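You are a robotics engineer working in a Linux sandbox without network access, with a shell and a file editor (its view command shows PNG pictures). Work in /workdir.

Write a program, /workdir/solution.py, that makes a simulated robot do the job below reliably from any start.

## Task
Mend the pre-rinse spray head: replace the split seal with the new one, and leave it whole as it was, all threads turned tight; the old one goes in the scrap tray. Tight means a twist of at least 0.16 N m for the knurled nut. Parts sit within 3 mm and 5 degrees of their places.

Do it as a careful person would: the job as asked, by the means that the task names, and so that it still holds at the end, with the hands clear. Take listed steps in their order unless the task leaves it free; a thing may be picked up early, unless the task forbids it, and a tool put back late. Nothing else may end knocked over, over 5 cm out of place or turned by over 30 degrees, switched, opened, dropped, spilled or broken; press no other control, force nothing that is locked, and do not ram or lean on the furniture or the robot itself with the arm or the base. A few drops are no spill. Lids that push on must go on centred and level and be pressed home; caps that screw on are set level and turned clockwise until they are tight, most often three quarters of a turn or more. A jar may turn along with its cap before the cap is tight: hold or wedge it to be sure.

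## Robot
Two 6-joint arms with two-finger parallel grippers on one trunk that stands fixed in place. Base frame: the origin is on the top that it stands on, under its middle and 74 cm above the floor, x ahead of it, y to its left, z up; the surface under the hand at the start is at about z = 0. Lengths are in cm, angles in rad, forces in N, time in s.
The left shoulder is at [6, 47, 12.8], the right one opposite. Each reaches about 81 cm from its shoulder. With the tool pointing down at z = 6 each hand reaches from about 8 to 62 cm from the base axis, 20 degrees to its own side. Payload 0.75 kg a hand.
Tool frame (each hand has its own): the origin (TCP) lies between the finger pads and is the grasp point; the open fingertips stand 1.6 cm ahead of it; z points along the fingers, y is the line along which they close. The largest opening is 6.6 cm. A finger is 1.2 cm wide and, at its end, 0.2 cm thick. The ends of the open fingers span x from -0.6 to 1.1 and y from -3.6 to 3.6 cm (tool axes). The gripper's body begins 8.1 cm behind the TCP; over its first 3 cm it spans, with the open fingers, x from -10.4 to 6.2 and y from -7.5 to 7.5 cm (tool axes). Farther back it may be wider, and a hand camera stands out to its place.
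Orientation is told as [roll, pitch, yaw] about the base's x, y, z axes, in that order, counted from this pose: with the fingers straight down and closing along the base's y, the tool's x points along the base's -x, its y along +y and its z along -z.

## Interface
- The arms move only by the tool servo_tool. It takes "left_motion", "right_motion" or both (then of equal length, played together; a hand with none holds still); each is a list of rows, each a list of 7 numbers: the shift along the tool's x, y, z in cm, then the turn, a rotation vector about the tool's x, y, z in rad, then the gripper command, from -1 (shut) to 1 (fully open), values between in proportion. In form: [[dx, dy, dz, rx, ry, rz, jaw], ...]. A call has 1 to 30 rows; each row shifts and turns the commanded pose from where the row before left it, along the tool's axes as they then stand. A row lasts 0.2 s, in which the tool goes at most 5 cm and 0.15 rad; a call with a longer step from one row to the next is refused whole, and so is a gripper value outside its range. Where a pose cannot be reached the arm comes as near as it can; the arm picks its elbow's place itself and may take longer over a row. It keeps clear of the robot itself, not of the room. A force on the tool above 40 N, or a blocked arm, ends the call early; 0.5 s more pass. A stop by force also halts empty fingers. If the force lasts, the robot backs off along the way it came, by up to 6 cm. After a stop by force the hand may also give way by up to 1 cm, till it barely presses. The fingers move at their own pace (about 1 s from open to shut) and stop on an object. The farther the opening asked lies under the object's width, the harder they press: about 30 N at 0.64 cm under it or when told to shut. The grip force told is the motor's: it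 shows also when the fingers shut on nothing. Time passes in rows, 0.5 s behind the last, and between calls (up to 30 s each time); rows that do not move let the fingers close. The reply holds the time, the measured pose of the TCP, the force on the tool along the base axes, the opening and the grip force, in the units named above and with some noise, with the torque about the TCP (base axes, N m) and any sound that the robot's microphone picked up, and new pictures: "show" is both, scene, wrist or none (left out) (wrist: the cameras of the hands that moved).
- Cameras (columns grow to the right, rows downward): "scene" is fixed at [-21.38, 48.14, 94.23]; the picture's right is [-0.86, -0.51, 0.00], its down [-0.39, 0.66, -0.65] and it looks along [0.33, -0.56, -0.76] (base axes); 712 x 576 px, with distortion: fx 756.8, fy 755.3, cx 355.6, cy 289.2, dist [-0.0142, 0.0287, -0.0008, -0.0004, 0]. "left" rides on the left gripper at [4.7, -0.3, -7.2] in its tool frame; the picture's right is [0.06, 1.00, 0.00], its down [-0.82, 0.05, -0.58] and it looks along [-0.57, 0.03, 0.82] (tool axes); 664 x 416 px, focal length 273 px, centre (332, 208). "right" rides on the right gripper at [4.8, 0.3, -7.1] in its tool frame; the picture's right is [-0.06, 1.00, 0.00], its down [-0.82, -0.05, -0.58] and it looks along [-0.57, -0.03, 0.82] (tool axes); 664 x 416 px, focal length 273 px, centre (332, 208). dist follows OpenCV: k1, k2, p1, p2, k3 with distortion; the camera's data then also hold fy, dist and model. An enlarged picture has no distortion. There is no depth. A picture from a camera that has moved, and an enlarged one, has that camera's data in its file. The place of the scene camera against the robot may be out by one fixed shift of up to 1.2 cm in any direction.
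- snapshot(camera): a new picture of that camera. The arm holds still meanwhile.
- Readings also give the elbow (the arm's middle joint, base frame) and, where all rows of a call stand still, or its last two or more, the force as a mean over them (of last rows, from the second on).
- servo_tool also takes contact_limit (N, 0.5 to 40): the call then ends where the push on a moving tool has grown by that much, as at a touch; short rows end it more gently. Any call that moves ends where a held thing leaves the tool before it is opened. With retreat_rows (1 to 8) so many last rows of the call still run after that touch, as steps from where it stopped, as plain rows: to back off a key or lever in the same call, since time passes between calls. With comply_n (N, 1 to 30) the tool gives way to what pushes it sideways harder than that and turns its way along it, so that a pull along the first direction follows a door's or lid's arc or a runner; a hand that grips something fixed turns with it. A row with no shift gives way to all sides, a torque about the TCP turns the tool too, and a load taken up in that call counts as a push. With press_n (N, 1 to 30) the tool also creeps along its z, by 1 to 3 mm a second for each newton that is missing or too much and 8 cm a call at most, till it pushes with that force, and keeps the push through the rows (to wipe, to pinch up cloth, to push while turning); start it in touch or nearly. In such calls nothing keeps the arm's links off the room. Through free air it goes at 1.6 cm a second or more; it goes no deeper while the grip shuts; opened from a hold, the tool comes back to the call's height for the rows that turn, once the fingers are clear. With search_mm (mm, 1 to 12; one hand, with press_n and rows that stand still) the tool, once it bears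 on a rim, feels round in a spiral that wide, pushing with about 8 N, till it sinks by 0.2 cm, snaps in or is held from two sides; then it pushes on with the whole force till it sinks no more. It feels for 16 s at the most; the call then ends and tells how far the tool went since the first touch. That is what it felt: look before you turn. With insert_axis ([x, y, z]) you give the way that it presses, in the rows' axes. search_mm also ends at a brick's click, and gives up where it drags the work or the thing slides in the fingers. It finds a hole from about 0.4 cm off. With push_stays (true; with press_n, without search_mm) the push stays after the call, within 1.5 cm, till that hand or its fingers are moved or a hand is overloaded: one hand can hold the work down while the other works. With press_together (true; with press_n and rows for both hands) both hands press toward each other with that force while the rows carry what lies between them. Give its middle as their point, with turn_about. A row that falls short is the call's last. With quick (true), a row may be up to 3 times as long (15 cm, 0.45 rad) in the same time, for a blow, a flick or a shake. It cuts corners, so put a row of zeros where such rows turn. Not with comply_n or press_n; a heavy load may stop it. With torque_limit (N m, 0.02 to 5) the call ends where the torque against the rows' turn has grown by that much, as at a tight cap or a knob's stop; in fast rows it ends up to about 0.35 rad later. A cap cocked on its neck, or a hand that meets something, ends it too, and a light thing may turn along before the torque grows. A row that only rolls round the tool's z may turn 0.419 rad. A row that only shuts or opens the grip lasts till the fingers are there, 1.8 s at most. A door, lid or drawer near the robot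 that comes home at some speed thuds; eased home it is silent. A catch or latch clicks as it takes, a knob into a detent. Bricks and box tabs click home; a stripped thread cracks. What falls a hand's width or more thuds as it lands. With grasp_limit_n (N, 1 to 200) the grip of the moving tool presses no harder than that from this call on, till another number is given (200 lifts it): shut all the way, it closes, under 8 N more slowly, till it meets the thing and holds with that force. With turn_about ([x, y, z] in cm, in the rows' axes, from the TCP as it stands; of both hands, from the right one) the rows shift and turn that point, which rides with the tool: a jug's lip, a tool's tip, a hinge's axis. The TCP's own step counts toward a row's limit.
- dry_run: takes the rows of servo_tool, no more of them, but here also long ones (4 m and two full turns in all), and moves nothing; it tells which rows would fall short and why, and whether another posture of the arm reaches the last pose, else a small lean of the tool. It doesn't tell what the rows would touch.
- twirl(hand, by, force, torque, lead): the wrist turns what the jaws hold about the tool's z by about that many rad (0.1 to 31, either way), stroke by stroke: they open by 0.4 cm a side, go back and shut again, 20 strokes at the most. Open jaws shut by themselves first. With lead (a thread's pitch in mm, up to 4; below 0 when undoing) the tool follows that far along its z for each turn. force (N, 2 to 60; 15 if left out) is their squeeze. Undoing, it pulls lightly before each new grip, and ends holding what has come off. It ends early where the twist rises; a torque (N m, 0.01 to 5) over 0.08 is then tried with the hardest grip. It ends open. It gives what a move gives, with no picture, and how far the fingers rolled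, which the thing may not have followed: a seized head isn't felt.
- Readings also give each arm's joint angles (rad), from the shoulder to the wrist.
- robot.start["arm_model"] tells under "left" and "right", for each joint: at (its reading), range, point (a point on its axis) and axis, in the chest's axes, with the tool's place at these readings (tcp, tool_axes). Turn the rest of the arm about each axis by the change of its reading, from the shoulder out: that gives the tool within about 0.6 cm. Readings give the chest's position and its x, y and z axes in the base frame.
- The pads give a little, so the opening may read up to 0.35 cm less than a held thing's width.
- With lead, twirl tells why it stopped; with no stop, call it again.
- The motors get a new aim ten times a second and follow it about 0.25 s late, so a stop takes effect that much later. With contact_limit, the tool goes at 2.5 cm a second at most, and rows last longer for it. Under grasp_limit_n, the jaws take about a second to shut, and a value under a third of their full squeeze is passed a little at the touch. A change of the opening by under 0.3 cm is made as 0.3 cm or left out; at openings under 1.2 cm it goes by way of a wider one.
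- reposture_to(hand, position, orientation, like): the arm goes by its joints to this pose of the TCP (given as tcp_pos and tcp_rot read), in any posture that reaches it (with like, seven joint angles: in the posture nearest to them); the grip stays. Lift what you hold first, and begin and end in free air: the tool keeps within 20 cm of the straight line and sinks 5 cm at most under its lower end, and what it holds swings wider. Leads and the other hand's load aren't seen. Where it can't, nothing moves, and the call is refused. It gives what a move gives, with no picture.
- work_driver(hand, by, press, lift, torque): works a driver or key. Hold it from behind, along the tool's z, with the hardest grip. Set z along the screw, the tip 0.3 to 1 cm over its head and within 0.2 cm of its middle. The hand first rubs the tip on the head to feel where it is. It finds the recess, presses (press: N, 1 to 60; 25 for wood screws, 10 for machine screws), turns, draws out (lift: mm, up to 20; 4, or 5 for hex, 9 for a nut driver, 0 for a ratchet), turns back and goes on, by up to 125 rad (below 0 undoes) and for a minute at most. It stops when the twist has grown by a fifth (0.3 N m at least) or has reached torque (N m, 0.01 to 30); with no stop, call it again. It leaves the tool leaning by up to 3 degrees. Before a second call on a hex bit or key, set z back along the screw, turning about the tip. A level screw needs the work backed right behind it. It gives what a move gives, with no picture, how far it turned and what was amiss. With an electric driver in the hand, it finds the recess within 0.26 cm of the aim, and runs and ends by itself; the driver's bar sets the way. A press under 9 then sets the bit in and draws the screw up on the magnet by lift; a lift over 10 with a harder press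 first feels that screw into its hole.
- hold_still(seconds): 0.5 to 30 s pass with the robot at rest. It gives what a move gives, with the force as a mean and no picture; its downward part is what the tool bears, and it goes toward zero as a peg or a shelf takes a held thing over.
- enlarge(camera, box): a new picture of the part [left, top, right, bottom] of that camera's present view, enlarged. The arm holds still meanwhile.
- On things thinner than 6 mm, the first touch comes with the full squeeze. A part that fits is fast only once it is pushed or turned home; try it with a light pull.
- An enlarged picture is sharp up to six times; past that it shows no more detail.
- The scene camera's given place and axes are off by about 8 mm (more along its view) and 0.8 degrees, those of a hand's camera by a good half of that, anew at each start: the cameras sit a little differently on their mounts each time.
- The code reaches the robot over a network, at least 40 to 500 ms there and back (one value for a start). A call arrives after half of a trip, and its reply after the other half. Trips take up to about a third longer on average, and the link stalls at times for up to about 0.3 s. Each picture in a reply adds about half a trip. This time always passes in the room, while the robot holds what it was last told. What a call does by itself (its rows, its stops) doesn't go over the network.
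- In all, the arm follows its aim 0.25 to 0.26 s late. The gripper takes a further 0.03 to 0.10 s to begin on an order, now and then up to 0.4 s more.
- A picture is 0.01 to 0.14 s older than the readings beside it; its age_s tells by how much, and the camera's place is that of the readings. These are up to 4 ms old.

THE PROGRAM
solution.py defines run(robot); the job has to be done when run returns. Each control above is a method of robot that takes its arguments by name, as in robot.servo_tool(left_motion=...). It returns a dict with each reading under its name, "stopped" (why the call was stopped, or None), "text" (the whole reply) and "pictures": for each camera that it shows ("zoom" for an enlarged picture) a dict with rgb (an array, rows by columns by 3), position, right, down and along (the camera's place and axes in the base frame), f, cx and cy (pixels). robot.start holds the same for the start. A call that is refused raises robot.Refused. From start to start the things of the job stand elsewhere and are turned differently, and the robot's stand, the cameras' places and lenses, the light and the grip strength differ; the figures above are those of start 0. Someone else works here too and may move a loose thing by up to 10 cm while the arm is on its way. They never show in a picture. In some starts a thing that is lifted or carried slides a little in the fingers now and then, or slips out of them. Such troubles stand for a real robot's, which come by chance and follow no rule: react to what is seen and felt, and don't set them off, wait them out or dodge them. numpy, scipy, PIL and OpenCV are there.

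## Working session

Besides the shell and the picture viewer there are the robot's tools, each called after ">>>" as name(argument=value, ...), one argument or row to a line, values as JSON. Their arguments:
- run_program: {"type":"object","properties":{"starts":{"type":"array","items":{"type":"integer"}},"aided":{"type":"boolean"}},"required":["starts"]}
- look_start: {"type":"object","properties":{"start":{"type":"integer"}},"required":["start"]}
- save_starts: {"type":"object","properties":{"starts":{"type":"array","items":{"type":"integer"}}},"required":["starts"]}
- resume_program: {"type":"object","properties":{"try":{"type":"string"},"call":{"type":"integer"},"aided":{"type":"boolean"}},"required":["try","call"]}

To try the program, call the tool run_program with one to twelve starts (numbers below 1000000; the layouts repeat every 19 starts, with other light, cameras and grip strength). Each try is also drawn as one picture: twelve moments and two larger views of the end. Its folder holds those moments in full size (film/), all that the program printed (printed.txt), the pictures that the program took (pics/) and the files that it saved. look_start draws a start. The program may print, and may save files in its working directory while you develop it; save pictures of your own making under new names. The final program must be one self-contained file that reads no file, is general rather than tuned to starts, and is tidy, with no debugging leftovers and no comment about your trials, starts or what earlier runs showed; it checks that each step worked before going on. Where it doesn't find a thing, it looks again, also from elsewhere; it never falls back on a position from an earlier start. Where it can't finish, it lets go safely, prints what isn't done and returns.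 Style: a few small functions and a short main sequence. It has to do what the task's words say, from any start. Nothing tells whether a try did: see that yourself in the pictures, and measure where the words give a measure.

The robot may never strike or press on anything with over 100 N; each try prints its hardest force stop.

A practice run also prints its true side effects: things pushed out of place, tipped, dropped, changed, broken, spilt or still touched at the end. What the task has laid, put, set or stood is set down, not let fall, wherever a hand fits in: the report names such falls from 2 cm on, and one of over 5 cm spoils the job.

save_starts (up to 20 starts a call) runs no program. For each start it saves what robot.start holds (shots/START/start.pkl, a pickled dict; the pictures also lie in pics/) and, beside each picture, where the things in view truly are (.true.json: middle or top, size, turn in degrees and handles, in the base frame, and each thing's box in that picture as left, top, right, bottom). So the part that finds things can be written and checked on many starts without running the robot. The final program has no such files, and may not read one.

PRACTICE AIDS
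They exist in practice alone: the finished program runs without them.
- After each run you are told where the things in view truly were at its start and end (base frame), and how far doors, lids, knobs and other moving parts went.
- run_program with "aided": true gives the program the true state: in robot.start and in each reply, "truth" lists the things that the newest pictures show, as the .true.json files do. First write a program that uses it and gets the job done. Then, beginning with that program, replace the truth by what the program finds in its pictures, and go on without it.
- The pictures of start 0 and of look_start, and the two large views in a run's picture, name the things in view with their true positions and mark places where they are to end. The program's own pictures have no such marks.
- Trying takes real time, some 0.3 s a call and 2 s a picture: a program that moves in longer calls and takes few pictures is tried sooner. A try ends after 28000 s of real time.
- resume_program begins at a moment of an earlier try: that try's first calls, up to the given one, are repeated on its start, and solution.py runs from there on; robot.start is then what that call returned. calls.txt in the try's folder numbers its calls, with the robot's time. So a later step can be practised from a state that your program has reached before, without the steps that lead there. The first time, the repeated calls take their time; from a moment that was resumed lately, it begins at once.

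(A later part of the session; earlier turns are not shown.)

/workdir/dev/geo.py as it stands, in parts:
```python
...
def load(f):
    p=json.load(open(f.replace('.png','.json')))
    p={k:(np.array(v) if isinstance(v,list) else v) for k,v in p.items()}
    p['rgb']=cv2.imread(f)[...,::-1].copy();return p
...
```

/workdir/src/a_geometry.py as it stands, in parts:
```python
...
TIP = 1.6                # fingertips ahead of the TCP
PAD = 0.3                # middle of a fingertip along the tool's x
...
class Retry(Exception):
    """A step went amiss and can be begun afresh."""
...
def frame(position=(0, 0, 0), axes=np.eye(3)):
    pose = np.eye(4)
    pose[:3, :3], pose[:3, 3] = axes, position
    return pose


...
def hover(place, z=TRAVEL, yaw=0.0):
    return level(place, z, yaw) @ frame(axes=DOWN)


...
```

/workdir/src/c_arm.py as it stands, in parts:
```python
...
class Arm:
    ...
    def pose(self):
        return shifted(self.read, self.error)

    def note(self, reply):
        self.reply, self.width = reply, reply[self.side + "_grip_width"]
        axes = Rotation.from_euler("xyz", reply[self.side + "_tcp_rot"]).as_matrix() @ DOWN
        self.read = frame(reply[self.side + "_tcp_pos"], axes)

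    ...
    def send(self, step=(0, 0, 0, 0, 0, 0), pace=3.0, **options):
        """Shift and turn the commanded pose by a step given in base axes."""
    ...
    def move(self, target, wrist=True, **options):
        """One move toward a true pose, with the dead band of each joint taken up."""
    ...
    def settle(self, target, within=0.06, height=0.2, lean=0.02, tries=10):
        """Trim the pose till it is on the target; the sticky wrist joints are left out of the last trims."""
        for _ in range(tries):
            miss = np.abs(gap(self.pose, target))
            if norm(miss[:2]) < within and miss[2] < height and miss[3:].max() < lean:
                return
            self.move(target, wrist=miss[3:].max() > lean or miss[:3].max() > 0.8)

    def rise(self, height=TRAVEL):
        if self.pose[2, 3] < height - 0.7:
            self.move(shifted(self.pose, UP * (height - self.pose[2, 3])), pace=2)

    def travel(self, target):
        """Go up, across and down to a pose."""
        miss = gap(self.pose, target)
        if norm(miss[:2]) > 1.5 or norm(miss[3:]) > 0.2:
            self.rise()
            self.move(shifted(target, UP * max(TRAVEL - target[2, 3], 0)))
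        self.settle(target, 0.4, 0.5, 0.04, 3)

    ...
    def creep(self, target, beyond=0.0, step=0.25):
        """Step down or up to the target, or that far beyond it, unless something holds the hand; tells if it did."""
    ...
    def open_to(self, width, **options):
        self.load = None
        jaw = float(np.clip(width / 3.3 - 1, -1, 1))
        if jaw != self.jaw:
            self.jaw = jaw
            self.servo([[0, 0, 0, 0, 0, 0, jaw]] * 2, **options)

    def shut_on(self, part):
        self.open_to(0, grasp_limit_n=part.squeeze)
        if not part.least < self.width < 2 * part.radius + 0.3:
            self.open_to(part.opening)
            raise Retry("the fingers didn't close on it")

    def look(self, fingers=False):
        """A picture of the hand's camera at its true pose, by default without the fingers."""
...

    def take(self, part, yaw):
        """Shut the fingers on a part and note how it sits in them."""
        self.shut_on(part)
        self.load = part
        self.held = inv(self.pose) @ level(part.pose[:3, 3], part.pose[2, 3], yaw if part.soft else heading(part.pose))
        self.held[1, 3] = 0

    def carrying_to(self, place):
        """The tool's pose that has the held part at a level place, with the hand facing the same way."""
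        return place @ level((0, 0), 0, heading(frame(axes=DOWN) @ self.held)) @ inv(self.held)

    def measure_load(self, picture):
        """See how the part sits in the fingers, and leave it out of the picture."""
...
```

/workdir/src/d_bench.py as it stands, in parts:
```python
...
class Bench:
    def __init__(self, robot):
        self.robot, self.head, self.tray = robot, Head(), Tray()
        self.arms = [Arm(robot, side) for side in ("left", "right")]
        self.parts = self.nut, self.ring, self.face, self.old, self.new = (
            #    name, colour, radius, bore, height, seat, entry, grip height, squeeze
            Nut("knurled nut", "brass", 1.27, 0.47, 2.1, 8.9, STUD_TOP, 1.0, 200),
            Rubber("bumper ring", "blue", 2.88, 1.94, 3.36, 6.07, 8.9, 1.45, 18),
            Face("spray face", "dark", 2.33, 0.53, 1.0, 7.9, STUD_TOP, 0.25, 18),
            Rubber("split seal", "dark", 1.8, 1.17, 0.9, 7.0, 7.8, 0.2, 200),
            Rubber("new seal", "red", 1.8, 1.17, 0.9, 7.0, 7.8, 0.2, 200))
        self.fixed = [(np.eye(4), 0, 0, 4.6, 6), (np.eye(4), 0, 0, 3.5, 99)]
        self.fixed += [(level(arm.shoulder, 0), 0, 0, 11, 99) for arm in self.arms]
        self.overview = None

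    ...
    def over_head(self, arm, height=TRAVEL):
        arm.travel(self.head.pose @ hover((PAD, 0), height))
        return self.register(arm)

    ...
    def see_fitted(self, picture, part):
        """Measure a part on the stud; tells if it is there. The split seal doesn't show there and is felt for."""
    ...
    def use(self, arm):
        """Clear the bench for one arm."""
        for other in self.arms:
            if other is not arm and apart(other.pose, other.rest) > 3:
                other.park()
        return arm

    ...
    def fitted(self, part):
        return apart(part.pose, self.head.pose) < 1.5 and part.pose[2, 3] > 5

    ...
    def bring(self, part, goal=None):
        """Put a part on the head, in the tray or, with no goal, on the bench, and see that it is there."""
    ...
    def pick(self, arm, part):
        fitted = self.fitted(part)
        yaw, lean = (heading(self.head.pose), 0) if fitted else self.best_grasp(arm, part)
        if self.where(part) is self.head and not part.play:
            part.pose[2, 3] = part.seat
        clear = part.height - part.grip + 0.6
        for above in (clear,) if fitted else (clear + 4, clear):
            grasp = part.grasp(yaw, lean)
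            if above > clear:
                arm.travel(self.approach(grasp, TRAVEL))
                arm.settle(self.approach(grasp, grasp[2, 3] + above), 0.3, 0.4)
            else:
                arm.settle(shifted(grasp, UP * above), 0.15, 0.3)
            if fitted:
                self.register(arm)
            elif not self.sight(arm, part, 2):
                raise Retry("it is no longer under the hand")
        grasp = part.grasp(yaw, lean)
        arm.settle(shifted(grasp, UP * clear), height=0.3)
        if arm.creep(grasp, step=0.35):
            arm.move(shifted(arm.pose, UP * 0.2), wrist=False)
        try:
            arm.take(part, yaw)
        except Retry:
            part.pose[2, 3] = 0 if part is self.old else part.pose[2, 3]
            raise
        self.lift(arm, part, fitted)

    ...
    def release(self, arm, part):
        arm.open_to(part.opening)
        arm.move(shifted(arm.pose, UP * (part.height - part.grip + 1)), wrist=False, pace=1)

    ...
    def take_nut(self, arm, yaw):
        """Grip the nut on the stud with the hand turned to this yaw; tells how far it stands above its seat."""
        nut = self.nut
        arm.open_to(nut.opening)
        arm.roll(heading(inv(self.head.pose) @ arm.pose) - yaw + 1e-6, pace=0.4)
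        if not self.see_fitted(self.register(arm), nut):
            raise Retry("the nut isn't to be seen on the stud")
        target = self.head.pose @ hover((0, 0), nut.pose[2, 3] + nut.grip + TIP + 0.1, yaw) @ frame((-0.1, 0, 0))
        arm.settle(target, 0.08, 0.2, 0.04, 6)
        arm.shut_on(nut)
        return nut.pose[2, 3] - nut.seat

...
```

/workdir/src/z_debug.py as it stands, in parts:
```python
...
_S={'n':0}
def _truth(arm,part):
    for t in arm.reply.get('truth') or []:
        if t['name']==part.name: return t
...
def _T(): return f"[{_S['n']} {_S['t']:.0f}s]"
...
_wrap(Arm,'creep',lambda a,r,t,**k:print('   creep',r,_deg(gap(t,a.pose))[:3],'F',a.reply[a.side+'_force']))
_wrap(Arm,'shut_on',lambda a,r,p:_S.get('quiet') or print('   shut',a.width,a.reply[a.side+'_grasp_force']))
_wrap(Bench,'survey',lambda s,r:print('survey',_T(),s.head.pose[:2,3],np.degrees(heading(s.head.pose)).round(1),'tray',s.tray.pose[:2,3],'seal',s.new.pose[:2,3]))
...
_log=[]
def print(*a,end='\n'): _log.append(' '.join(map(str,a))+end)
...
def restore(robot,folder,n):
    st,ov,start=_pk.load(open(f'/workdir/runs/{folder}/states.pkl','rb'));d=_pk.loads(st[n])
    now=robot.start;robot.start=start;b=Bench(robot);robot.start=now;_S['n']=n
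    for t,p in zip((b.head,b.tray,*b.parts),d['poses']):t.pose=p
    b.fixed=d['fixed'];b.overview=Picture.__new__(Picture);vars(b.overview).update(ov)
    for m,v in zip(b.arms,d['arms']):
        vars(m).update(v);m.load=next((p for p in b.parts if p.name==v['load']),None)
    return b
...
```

View /workdir/dev/t.png

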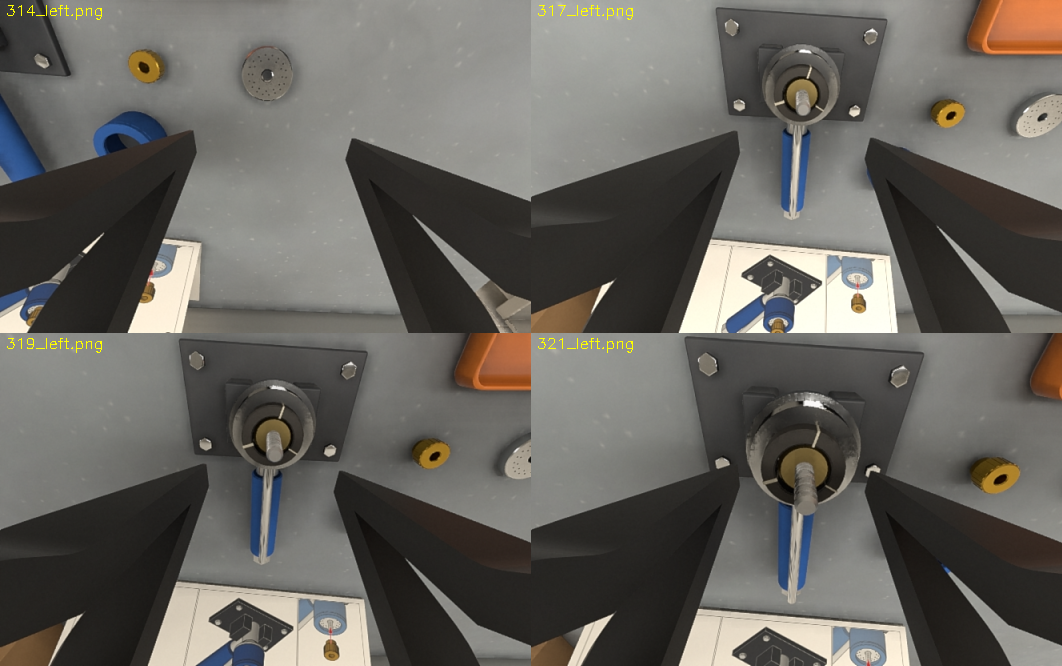

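```bash
cd /workdir && python3 - <<'EOF'
from dev.ed import *
sub('c_arm',('''    def shut_on(self, part):
        self.open_to(0, grasp_limit_n=part.squeeze)
        if not part.least < self.width < 2 * part.radius + 0.3:
            self.open_to(part.opening)
            raise Retry("the fingers didn't close on it")
''','''    def shut_on(self, part, least):
        self.open_to(0, grasp_limit_n=part.squeeze)
        if not least < self.width < 2 * part.radius + 0.3:
            raise Retry(f"the fingers shut to {self.width:.1f} cm, not on it")
'''),
('''    def take(self, part, yaw):
        """Shut the fingers on a part and note how it sits in them."""
        self.shut_on(part)
''','''    def take(self, part, yaw, fitted):
        """Shut the fingers on a part and note how it sits in them. Rubber keeps its shape while it is fitted."""
        self.shut_on(part, 2 * part.radius - 0.5 if fitted else part.least)
'''))
sub('d_bench',('''            arm.take(part, yaw)
        except Retry:
            part.pose[2, 3] = 0 if part is self.old else part.pose[2, 3]
            raise
''','''            arm.take(part, yaw, fitted)
        except Retry:
            if part is self.old and arm.width < 2 * part.radius:
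                part.pose[2, 3] = 0
            raise
'''),('arm.shut_on(nut)','arm.shut_on(nut, nut.least)'),
('"dark", 1.8, 1.17, 0.9, 7.0, 7.8, 0.2,','"dark", 1.8, 1.17, 0.9, 7.0, 7.8, 0.3,'),
('"red", 1.8, 1.17, 0.9, 7.0, 7.8, 0.2,','"red", 1.8, 1.17, 0.9, 7.0, 7.8, 0.25,'))
sub('z_debug',("lambda a,r,p:_S.get('quiet') or print('   shut'","lambda a,r,p,l:_S.get('quiet') or print('   shut'"))
EOF
dev/mk
```

```text
1035 solution.py
```

>>> run_program(
  starts=[7,18],
  aided=true,
)

```text
start 7: the program ran to its end; ended at 802 s after 818 calls; force stops 0; side effects: none; picture: runs/024_start7/film.png
truly, at the start (base frame, cm): new seal middle [10.6, -21.4, 0.5], turned -161.0 degrees; spray face middle [22.5, 2.0, 8.4], turned -90.0 degrees; bumper ring middle [22.5, 2.0, 7.7], turned -90.0 degrees; knurled nut middle [22.5, 2.0, 9.9], turned -90.0 degrees; spray scrap top [14.6, 22.5, 0.4], turned -87.0 degrees; leaflet middle [57.9, -2.9, 13.3], turned -96.0 degrees; scrap tray middle [14.6, 22.5, 1.3], turned -87.0 degrees
truly, at the end (base frame, cm): spray face middle [22.5, 2.1, 8.4], turned -92.0 degrees; bumper ring middle [22.6, 2.2, 8.3], turned -92.0 degrees; knurled nut middle [25.2, 17.0, 1.1], turned 22.0 degrees; split seal middle [14.4, 22.6, 0.9], turned -78.0 degrees; spray scrap top [14.7, 22.5, 0.4], turned -86.0 degrees; scrap tray middle [14.7, 22.5, 1.3], turned -86.0 degrees; tap spares box middle [61.5, -44.0, 5.0], turned -95.0 degrees
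The bumper ring: it caught above its seat.
The bumper ring: it caught above its seat.
The bumper ring: it caught above its seat.
The bumper ring: it caught above its seat.
The bumper ring: it caught above its seat.
The bumper ring: it caught above its seat.
...
Not done: the bumper ring wouldn't go to its place.

start 18: the program ran to its end; ended at 349 s after 228 calls; force stops 0; side effects: none; picture: runs/024_start18/film.png
truly, at the start (base frame, cm): new seal middle [16.0, -20.8, 0.5], turned 78.0 degrees; spray face middle [22.5, -13.0, 8.4], turned -90.0 degrees; bumper ring middle [22.5, -13.0, 7.7], turned -90.0 degrees; knurled nut middle [22.5, -13.0, 9.9], turned -90.0 degrees; spray scrap top [20.6, 10.9, 0.4], turned -56.0 degrees; leaflet middle [62.2, -6.6, 13.3], turned -89.0 degrees
truly, at the end (base frame, cm): new seal middle [16.0, -20.8, 0.5], turned 78.0 degrees; spray face middle [22.5, -13.0, 8.4], turned -90.0 degrees; bumper ring middle [22.5, -13.0, 7.7], turned -90.0 degrees; knurled nut middle [22.5, -13.0, 10.7], turned 179.0 degrees; spray scrap top [20.6, 10.9, 0.4], turned -56.0 degrees; tap spares box middle [61.5, -59.0, 5.0], turned -95.0 degrees
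```

```bash
cd /workdir && dev/pr 18 400 | tail -12; dev/pr 7 170 | grep -A30 -m1 "fit_on left bumper" | grep -v "   reg 0.9"; cat runs/024_start7/calls.txt | wc -l
```

```text
/workdir/runs/024_start18
 calib left 1.0 [ 4.59 -0.49 -7.4 ]
 calib right 1.0 [ 4.87  0.17 -7.08]
   reg 0.98 err [ 0.1   0.32  0.19 -0.85 -1.04  0.74] z 20.2
   reg 0.95 err [ 0.1   0.36  0.16 -1.   -1.03  1.03] z 16.2
survey [10 13s] [ 22.3  -12.86] -0.3 tray [20.56 10.88] seal [ 15.89 -20.88]
   reg 0.94 err [ 0.    0.    0.19 -0.93 -0.97  1.03] z 16.2
   reg 0.96 err [-0.01  0.02  0.15 -0.83 -0.93  1.22] z 13.9
(-0.01) (-0.07) (-0.04) (0.09) (0.05) (0.07) (0.14) (0.12) (0.22) (0.34) (0.34) (0.39) (0.38) (0.44) (0.47) (0.47) (0.48) (0.49) (0.44) (0.52) (0.46) (0.47) (0.48) (0.48) (0.47) (0.50) (0.48) (0.47) (0.47) (0.47) (0.46) Not done: the nut doesn't come off.
  fit_on left bumper ring [491 524s]
   held bumper ring 0.94 [ 0.15 -0.04  2.89] [1.69 0.96] w 3.12 bel [22.46  1.55 15.29]  true [22.7, 2.0, 15.4] tilt 3
   held bumper ring 1.0 [ 0.14 -0.04  2.9 ] [1.74 1.18] w 3.12 bel [22.35  1.57 12.63]  true [22.6, 2.0, 12.7] tilt 1
   held bumper ring 0.92 [ 0.14 -0.04  2.91] [1.72 1.11] w 3.12 bel [22.26  1.67 11.19]  true [22.4, 2.2, 11.3] tilt 1
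   creep True [-0.01 -0.18  0.42] F [-2.4, 8.8, -5.2]
The bumper ring: it caught above its seat.
  fit_on left bumper ring [518 548s]
   held bumper ring 1.0 [ 0.14 -0.05  2.88] [2.36 1.74] w 5.72 bel [22.42  1.33 15.  ]  true [22.6, 1.8, 15.0] tilt 3
   held bumper ring 1.0 [ 0.13 -0.05  2.88] [2.38 1.67] w 5.72 bel [22.33  1.56 12.53]  true [22.6, 2.2, 12.6] tilt 1
   held bumper ring 0.96 [ 0.13 -0.05  2.88] [2.45 1.75] w 5.72 bel [22.27  1.52 11.25]  true [22.5, 2.0, 11.3] tilt 1
   creep True [ 0.12 -0.03  2.75] F [-2.5, 15.1, 1.2]
The bumper ring: it caught above its seat.
  fit_on left bumper ring [535 562s]
   held bumper ring 1.0 [ 0.16 -0.06  2.87] [1.5  1.75] w 5.72 bel [22.49  1.49 15.08]  true [22.7, 2.0, 15.1] tilt 3
   held bumper ring 1.0 [ 0.16 -0.05  2.87] [1.45 1.73] w 5.72 bel [22.37  1.65 12.59]  true [22.6, 2.3, 12.6] tilt 1
   held bumper ring 0.98 [ 0.16 -0.05  2.88] [1.51 1.79] w 5.72 bel [22.26  1.64 11.45]  true [22.4, 2.3, 11.5] tilt 1
   creep True [-0.02 -0.04  1.06] F [-7.7, 14.7, -1.9]
The bumper ring: it caught above its seat.
  fit_on left bumper ring [566 588s]
   held bumper ring 1.0 [ 0.15 -0.06  2.87] [1.9  1.74] w 5.72 bel [22.45  1.72 15.15]  true [22.6, 2.4, 15.1] tilt 4
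   held bumper ring 1.0 [ 0.15 -0.05  2.87] [1.88 1.7 ] w 5.72 bel [22.38  1.61 12.5 ]  true [22.6, 2.3, 12.5] tilt 1
818
```

```bash
cd /workdir && cat > dev/e1.py <<'EOF'
def trial(robot):
    b=restore(robot,'024_start7',491);arm=b.arms[0];part=b.ring
    arm.error=np.r_[-0.02,-0.03,0.16,np.radians([1.25,0.35,0.93])]
    def at(h,d=(0,0)): return arm.carrying_to(b.head.pose@frame((*d,h)))
    def show(tag):
        t=_truth(arm,part);p=arm.pose@arm.held
        print(tag,_T(),(p[:3,3]-b.head.pose[:3,3]-(0,0,part.seat)),'w',arm.width,'F',arm.reply['left_force'],t and (t['centre'],t.get('tilt')),arm.reply['stopped'])
    arm.travel(b.head.pose@hover((PAD,0)))
    arm.measure_load(arm.look())
    arm.settle(at(11),0.15,0.3);arm.measure_load(arm.look())
    for d in ((0,0),(0.15,0),(0,0.15),(-0.15,0),(0,-0.15),(0.25,0.2)):
        arm.settle(at(9.5,d),0.04,0.3);arm.measure_load(arm.look());show(f'start {d}')
        arm.creep(at(part.seat,d),beyond=0.3);arm.look();show('crept')
        for k in range(2):
            if (arm.pose@arm.held)[2,3]<part.seat+0.25: break
            arm.note(robot.servo_tool(left_motion=[[0,0,0,0,0,0,arm.jaw]]*3,press_n=8,search_mm=3,show='wrist'));arm.aim=arm.read
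            show('searched');print(arm.reply['text'][:400].replace('\n',' | ')[:260] if d==(0.15,0) else '')
        arm.move(at(9.6),wrist=False,pace=0.6)
EOF
dev/mk dev/e1.py
```

```text
1053 solution.py
```

>>> resume_program(
  try="024_start7",
  call=491,
  aided=true,
)

```text
start 7: the program ran to its end; ended at 682 s after 160 calls; force stops 0; side effects: spray bumper is still touched; picture: runs/025_start7/film.png
truly, at the start (base frame, cm): new seal middle [10.6, -21.4, 0.5], turned -161.0 degrees; spray face middle [22.5, 2.0, 8.4], turned -90.0 degrees; bumper ring middle [22.5, 2.0, 7.7], turned -90.0 degrees; knurled nut middle [22.5, 2.0, 9.9], turned -90.0 degrees; spray scrap top [14.6, 22.5, 0.4], turned -87.0 degrees; leaflet middle [57.9, -2.9, 13.3], turned -96.0 degrees; scrap tray middle [14.6, 22.5, 1.3], turned -87.0 degrees
truly, at the end (base frame, cm): spray face middle [22.5, 2.0, 8.4], turned -93.0 degrees; bumper ring middle [22.5, 1.9, 11.3], turned -93.0 degrees; knurled nut middle [25.2, 17.0, 1.1], turned 22.0 degrees; split seal middle [14.4, 22.6, 0.9], turned -78.0 degrees; spray scrap top [14.7, 22.5, 0.4], turned -86.0 degrees; scrap tray middle [14.7, 22.5, 1.3], turned -86.0 degrees; leaflet middle [57.9, -2.9, 13.3], turned -96.0 degrees; tap spares box middle [61.5, -44.0, 5.0], turned -95.0 degrees
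-2.9, 8.8, -1.5] ([22.8, 2.0, 11.3], 1) None
   creep True [-0.14 -0.06  0.02] F [-6.2, 9.4, 3.3]
crept [543 567s] [-0.1   0.1   0.04] w 5.72 F [-6.4, 8.4, 4.6] ([22.6, 2.0, 7.9], 4) None
   held bumper ring 0.96 [ 0.13 -0.06  2.84] [3.1  1.81] w 5.72 bel [22.37  1.71 11.46]  true [22.7, 2.1, 11.5] tilt 1
start (0, 0.15) [550 573s] [0.09 0.09 3.72] w 5.72 F [-6.9, 14.9, -2.5] ([22.7, 2.1, 11.5], 1) None
   creep True [ 0.03 -0.03  1.07] F [-5.8, 15.9, -2.0]
crept [566 585s] [0.06 0.28 1.08] w 5.72 F [-5.3, 16.2, -2.4] ([22.7, 2.2, 8.9], 3) None
searched [567 588s] [-0.02  0.05  0.01] w 5.72 F [1.3, -4.8, 3.7] ([22.6, 1.9, 7.9], 3) stopped in row 3 (left hand): it sank and bears again, or is held from two sides; the commanded pose is now the measured one

   held bumper ring 0.96 [ 0.15 -0.05  2.8 ] [2.53 1.83] w 5.72 bel [22.18  1.59 11.42]  true [22.5, 2.0, 11.5] tilt 1
start (-0.15, 0) [571 593s] [-0.17 -0.01  3.67] w 5.72 F [-0.9, 3.4, -7.2] ([22.5, 2.0, 11.5], 1) None
   creep True [ 0.04 -0.05  0.01] F [-0.9, -0.7, 5.8]
crept [597 612s] [-0.22  0.12  0.03] w 5.72 F [-0.5, -1.6, 4.9] ([22.5, 2.0, 7.9], 4) None
   held bumper ring 0.96 [ 0.05 -0.06  2.77] [6.12 2.  ] w 5.72 bel [22.26  1.42 11.2 ]  true [22.6, 1.8, 11.2] tilt 3
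start (0, -0.15) [609 623s] [ 0.04 -0.17  3.45] w 5.72 F [-0.4, 1.9, -6.6] ([22.6, 1.8, 11.2], 3) None
   creep True [0.01 0.   1.  ] F [-5.3, 15.6, -3.0]
crept [627 637s] [0.1  0.02 0.99] w 5.72 F [-4.6, 16.1, -2.7] ([22.7, 1.9, 8.8], 4) None
searched [628 644s] [0.02 0.02 0.08] w 5.72 F [4.1, -13.3, 8.1] ([22.6, 1.9, 8.0], 7) stopped in row 3 (left hand): it sank and bears again, or is held from two sides; the commanded pose is now the measured one

   held bumper ring 0.96 [ 0.22 -0.02  2.66] [0.39 0.66] w 5.72 bel [22.57  1.85 11.19]  true [22.8, 2.2, 11.2] tilt 6
start (0.25, 0.2) [640 654s] [0.08 0.29 3.45] w 5.72 F [-0.4, 0.1, -3.0] ([22.8, 2.2, 11.2], 6) None
   creep True [-0.06 -0.03  2.8 ] F [-2.2, 3.4, 1.8]
crept [648 661s] [-0.07  0.32  2.93] w 5.72 F [-3.1, 7.3, 0.4] ([22.7, 2.3, 10.7], 7) None
searched [649 665s] [-0.33  0.42  0.93] w 5.74 F [3.6, -5.7, 2.6] ([22.5, 2.3, 8.8], 2) stopped in row 3 (left hand): it sank and bears again, or is held from two sides; the commanded pose is now the measured one

searched [650 679s] [-0.26  0.1  -0.21] w 5.74 F [2.7, -6.8, 4.5] ([22.5, 2.0, 7.8], 0) stopped in row 3 (left hand): it sank and bears again, or is held from two sides; the commanded pose is now the measured one
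```

```bash
cd /workdir && cat > dev/e1.py <<'EOF'
def trial(robot):
    b=restore(robot,'024_start7',491);arm=b.arms[0];part=b.ring
    arm.error=np.r_[-0.02,-0.03,0.16,np.radians([1.25,0.35,0.93])]
    def at(h,d=(0,0)): return arm.carrying_to(b.head.pose@frame((*d,h)))
    def show(tag):
        t=_truth(arm,part)
        print(tag,_T(),arm.pose[:3,3],'w',arm.width,'F',arm.reply['left_force'],t and (t['centre'],t.get('tilt')),arm.reply['stopped'])
    arm.travel(b.head.pose@hover((PAD,0)))
    arm.measure_load(arm.look())
    arm.settle(at(11),0.15,0.3);arm.measure_load(arm.look())
    arm.settle(at(9.5),0.04,0.3)
    arm.creep(at(part.seat),beyond=0.3)
    arm.note(robot.servo_tool(left_motion=[[0,0,0,0,0,0,arm.jaw]]*3,press_n=8,search_mm=3,show='wrist'));arm.aim=arm.read
    show('searched');print({k:v for k,v in _truth(arm,part).items()})
    print(arm.reply['text'][:700])
    b.release(arm,part)
    for k in range(2):
        b.over_head(arm);b.see_fitted(b.over_head(arm,14),part);show('seen')
        if k: break
        arm.open_to(4.5)
        arm.settle(b.head.pose@hover((PAD,0),9.43+TIP+0.5),0.1)
        for n in (8,16,28):
            arm.note(robot.servo_tool(left_motion=[[0,0,0,0,0,0,arm.jaw]]*10,press_n=n,show='wrist'));arm.aim=arm.read
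            show(f'press {n}')
        arm.rise()
        arm.open_to(6.6)
EOF
dev/mk dev/e1.py
```

```text
1061 solution.py
```

>>> resume_program(
  try="024_start7",
  call=491,
  aided=true,
)

```text
start 7: the program ran to its end; ended at 588 s after 48 calls; force stops 0; side effects: none; picture: runs/026_start7/film.png
truly, at the start (base frame, cm): new seal middle [10.6, -21.4, 0.5], turned -161.0 degrees; spray face middle [22.5, 2.0, 8.4], turned -90.0 degrees; bumper ring middle [22.5, 2.0, 7.7], turned -90.0 degrees; knurled nut middle [22.5, 2.0, 9.9], turned -90.0 degrees; spray scrap top [14.6, 22.5, 0.4], turned -87.0 degrees; leaflet middle [57.9, -2.9, 13.3], turned -96.0 degrees; scrap tray middle [14.6, 22.5, 1.3], turned -87.0 degrees
truly, at the end (base frame, cm): spray face middle [22.5, 2.1, 8.4], turned -92.0 degrees; bumper ring middle [22.5, 2.0, 7.7], turned -99.0 degrees; knurled nut middle [25.2, 17.0, 1.1], turned 22.0 degrees; split seal middle [14.4, 22.6, 0.9], turned -78.0 degrees; spray scrap top [14.7, 22.5, 0.4], turned -86.0 degrees; scrap tray middle [14.7, 22.5, 1.3], turned -86.0 degrees; leaflet middle [57.9, -2.9, 13.3], turned -96.0 degrees; tap spares box middle [61.5, -44.0, 5.0], turned -95.0 degrees
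   held bumper ring 0.96 [ 0.15 -0.04  2.89] [1.72 0.95] w 3.12 bel [22.48  1.57 15.27]  true [22.8, 2.0, 15.3] tilt 3
   held bumper ring 1.0 [ 0.15 -0.04  2.89] [1.68 1.14] w 3.12 bel [22.32  1.52 12.49]  true [22.6, 1.9, 12.5] tilt 1
   creep True [-0.1  -0.05 -0.01] F [-3.0, 2.8, 4.5]
searched [518 562s] [22.45  1.55  8.75] w 5.76 F [0.0, 5.3, 6.6] ([22.5, 2.0, 7.8], 2) None
{'name': 'bumper ring', 'centre': [22.5, 2.0, 7.8], 'size': [5.8, 5.8, 3.4], 'yaw': -94.0, 'tilt': 2, 'foot_top_z': [6.0, 9.6]}
clock: 562.2
left_tcp_pos: [22.47, 1.58, 8.59]
left_tcp_rot: [0.072, 0.05, -0.064]
left_force: [0.0, 5.3, 6.6]
left_mean force: [1.69, -4.91, 12.56]
left_wrist_torque: [-0.59, -0.03, 0.16]
left_grip_width: 5.76
left_grasp_force: 19.3
left_joint angles: [1.215, 0.553, 0.0, 1.244, 0.017, 1.431, 1.145]
left_elbow: [13.19, 27.51, 35.2]
right_tcp_pos: [27.73, -46.71, 28.79]
right_tcp_rot: [0.058, 0.047, -0.087]
right_force: [-0.3, 0.8, 0.5]
right_mean force: [0.25, 0.08, 0.04]
right_wrist_torque: [-0.01, -0.02, -0.06]
right_grip_width: 6.57
right_grasp_force: 0.1
right_joint angles: [-0.042, -0.419, 0.0, 1.785, 0.063, 1.82, 0.059]
right_elbow: [-0.79, -46.7, 42.6]
left joints allow a turn about t
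   reg 0.94 err [ 0.02 -0.02  0.13  1.19  0.45  0.95] z 16.4
   reg 0.95 err [ 0.05 -0.05  0.18  1.25  0.42  0.97] z 13.9
   fitted bumper ring True 0.97 [-0.04  0.01  0.08 -0.03 -0.38 -0.  ]
seen [526 570s] [22.69  1.53 13.91] w 6.59 F [2.2, -4.1, 5.2] ([22.5, 2.0, 7.8], 0) None
press 8 [530 576s] [22.68  1.45 11.21] w 4.5 F [2.9, -5.2, 14.7] ([22.5, 2.0, 7.8], 0) None
press 16 [531 579s] [22.68  1.45 11.2 ] w 4.54 F [4.0, -7.0, 19.7] ([22.5, 2.0, 7.8], 1) None
   SOUND [532 581s] ['heard: snap']
press 28 [532 581s] [22.67  1.46 11.11] w 4.65 F [0.5, 2.2, 31.6] ([22.5, 2.0, 7.7], 0) None
   reg 0.96 err [ 0.05 -0.04  0.16  1.29  0.39  0.95] z 16.0
   reg 0.96 err [ 0.06 -0.02  0.13  1.19  0.43  0.9 ] z 14.4
   fitted bumper ring True 0.97 [-0.04 -0.   -0.03 -0.03 -0.38  0.  ]
seen [539 588s] [22.71  1.57 14.36] w 6.59 F [6.4, -16.9, 2.6] ([22.5, 2.0, 7.7], 0) None
```

```bash
cd /workdir && dev/pr 7 170 | grep -B3 SOUND | grep -v "   reg"; dev/pr 7 >/dev/null; grep -n "SOUND\|fit_on\|find " runs/024_start7/log.txt | cut -c1-100 | head -40; python3 -c "
import pickle;st,ov,s=pickle.load(open('runs/024_start7/states.pkl','rb'));print(list(st)[:40]);print([k for k in s])"
```

```text
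seen [526 570s] [22.69  1.53 13.91] w 6.59 F [2.2, -4.1, 5.2] ([22.5, 2.0, 7.8], 0) None
press 8 [530 576s] [22.68  1.45 11.21] w 4.5 F [2.9, -5.2, 14.7] ([22.5, 2.0, 7.8], 0) None
press 16 [531 579s] [22.68  1.45 11.2 ] w 4.54 F [4.0, -7.0, 19.7] ([22.5, 2.0, 7.8], 1) None
   SOUND [532 581s] ['heard: snap']
8:(-0.00) (-0.08) (-0.08) (-0.03) (0.05) (0.08) (0.16) (0.19) (0.23) (0.31) (0.31) (0.38) (0.42) (0.
21:  find left knurled nut [212 253s]
23:  find left bumper ring [214 255s]
30:   SOUND [229 269s] ['heard: pop']
37:  find left bumper ring [253 290s]
39:  find left spray face [255 293s]
52:  find left spray face [297 332s]
54:  find left split seal [299 334s]
67:  find left split seal [352 382s]
69:  find right new seal [357 389s]
76:  fit_on right new seal [384 416s]
84:  find left new seal [409 443s]
88:  find left spray face [415 451s]
95:  fit_on left spray face [433 470s]
101:  find left spray face [466 498s]
105:  find left bumper ring [471 503s]
112:  fit_on left bumper ring [491 524s]
121:  fit_on left bumper ring [518 548s]
130:  fit_on left bumper ring [535 562s]
139:  fit_on left bumper ring [566 588s]
148:  fit_on left bumper ring [584 603s]
157:  fit_on left bumper ring [612 627s]
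166:  fit_on left bumper ring [640 650s]
175:  fit_on left bumper ring [661 668s]
184:  fit_on left bumper ring [693 694s]
193:  fit_on left bumper ring [725 721s]
202:  fit_on left bumper ring [746 739s]
211:  fit_on left bumper ring [779 766s]
[10, 177, 183, 196, 212, 214, 219, 239, 253, 255, 260, 281, 297, 299, 306, 336, 352, 357, 360, 384, 409, 415, 420, 433, 466, 471, 476, 491, 518, 535, 566, 584, 612, 640, 661, 693, 725, 746, 779]
['stopped', 'text', 'clock', 'left_tcp_pos', 'left_tcp_rot', 'left_force', 'left_wrist_torque', 'left_grip_width', 'left_grasp_force', 'left_joint angles', 'left_elbow', 'right_tcp_pos', 'right_tcp_rot', 'right_force', 'right_wrist_torque', 'right_grip_width', 'right_grasp_force', 'right_joint angles', 'right_elbow', 'chest position', 'chest axes', 'truth', 'pictures', 'arm_model']
```

```bash
cd /workdir && cat > dev/e1.py <<'EOF'
def trial(robot):
    b=restore(robot,'024_start7',409);arm=b.use(b.arms[0]);part=b.new
    def show(tag):
        t=_truth(arm,part)
        print(tag,_T(),arm.pose[:3,3],'w',arm.width,'F',arm.reply['left_force'],t and (t['centre'],t.get('foot_top_z')),arm.reply['stopped'])
    for part,w in((b.new,2.6),(b.face,3.0)):
        if part is b.face: b.bring(part,b.head);_log.clear()
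        b.over_head(arm);b.see_fitted(b.over_head(arm,14),part);show('seen')
        arm.open_to(w)
        arm.settle(b.head.pose@hover((PAD,0),part.seat+part.height+TIP+0.5),0.1)
        for n in (10,30):
            arm.note(robot.servo_tool(left_motion=[[0,0,0,0,0,0,arm.jaw]]*10,press_n=n,show='wrist'));arm.aim=arm.read
            show(f'press {n}')
        arm.rise()
        _b.print(''.join(l for l in _log if 'reg' not in l));_log.clear()
    arm.open_to(6.6)
    arm.travel(hover((36,4),24));arm.send([0,0,0,0,-0.6,0]);arm.look()
    Image=__import__('PIL.Image').Image
    Image.fromarray(robot.enlarge(camera='left',box=[130,20,530,330])['pictures']['zoom']['rgb']).save('leaf.png')
EOF
dev/mk dev/e1.py
```

```text
1054 solution.py
```

>>> resume_program(
  try="024_start7",
  call=409,
  aided=true,
)

```text
start 7: the program ran to its end; ended at 540 s after 93 calls; force stops 0; side effects: none; picture: runs/027_start7/film.png
truly, at the start (base frame, cm): new seal middle [10.6, -21.4, 0.5], turned -161.0 degrees; spray face middle [22.5, 2.0, 8.4], turned -90.0 degrees; bumper ring middle [22.5, 2.0, 7.7], turned -90.0 degrees; knurled nut middle [22.5, 2.0, 9.9], turned -90.0 degrees; spray scrap top [14.6, 22.5, 0.4], turned -87.0 degrees; leaflet middle [57.9, -2.9, 13.3], turned -96.0 degrees; scrap tray middle [14.6, 22.5, 1.3], turned -87.0 degrees
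truly, at the end (base frame, cm): spray face middle [22.5, 2.0, 8.4], turned -91.0 degrees; bumper ring middle [32.8, 14.1, 1.7], turned -90.0 degrees; split seal middle [14.4, 22.6, 0.9], turned -78.0 degrees; spray scrap top [14.7, 22.5, 0.4], turned -86.0 degrees; leaflet middle [57.9, -2.9, 13.3], turned -96.0 degrees; scrap tray middle [14.7, 22.5, 1.3], turned -86.0 degrees; tap spares box middle [61.5, -44.0, 5.0], turned -95.0 degrees
   fitted new seal True 1.0 [ 0.03 -0.04 -0.1   0.25 -2.54 -0.  ]
seen [415 451s] [22.63  1.58 13.59] w 6.59 F [-1.4, 4.0, 1.2] ([22.5, 2.0, 7.5], [7.0, 7.9]) None
press 10 [418 456s] [22.75  1.57  9.59] w 2.64 F [1.7, -3.2, 17.5] ([22.5, 2.0, 7.5], [7.0, 7.9]) None
press 30 [419 458s] [22.75  1.52  9.61] w 2.79 F [-1.3, 0.0, 34.7] ([22.5, 2.0, 7.5], [7.0, 7.9]) None

   fitted spray face True 1.0 [-0.08  0.05  0.02 -0.11 -0.32 29.2 ]
seen [487 521s] [22.66  1.7  14.14] w 6.23 F [-0.4, -2.4, 1.9] ([22.5, 2.1, 8.4], [7.9, 8.9]) None
press 10 [493 529s] [22.85  1.12 10.62] w 3.0 F [1.2, -3.5, 14.4] ([22.5, 2.1, 8.4], [7.9, 8.9]) None
press 30 [494 532s] [22.88  1.06 10.63] w 3.17 F [-1.9, 3.3, 35.6] ([22.5, 2.0, 8.4], [7.9, 8.9]) None
```

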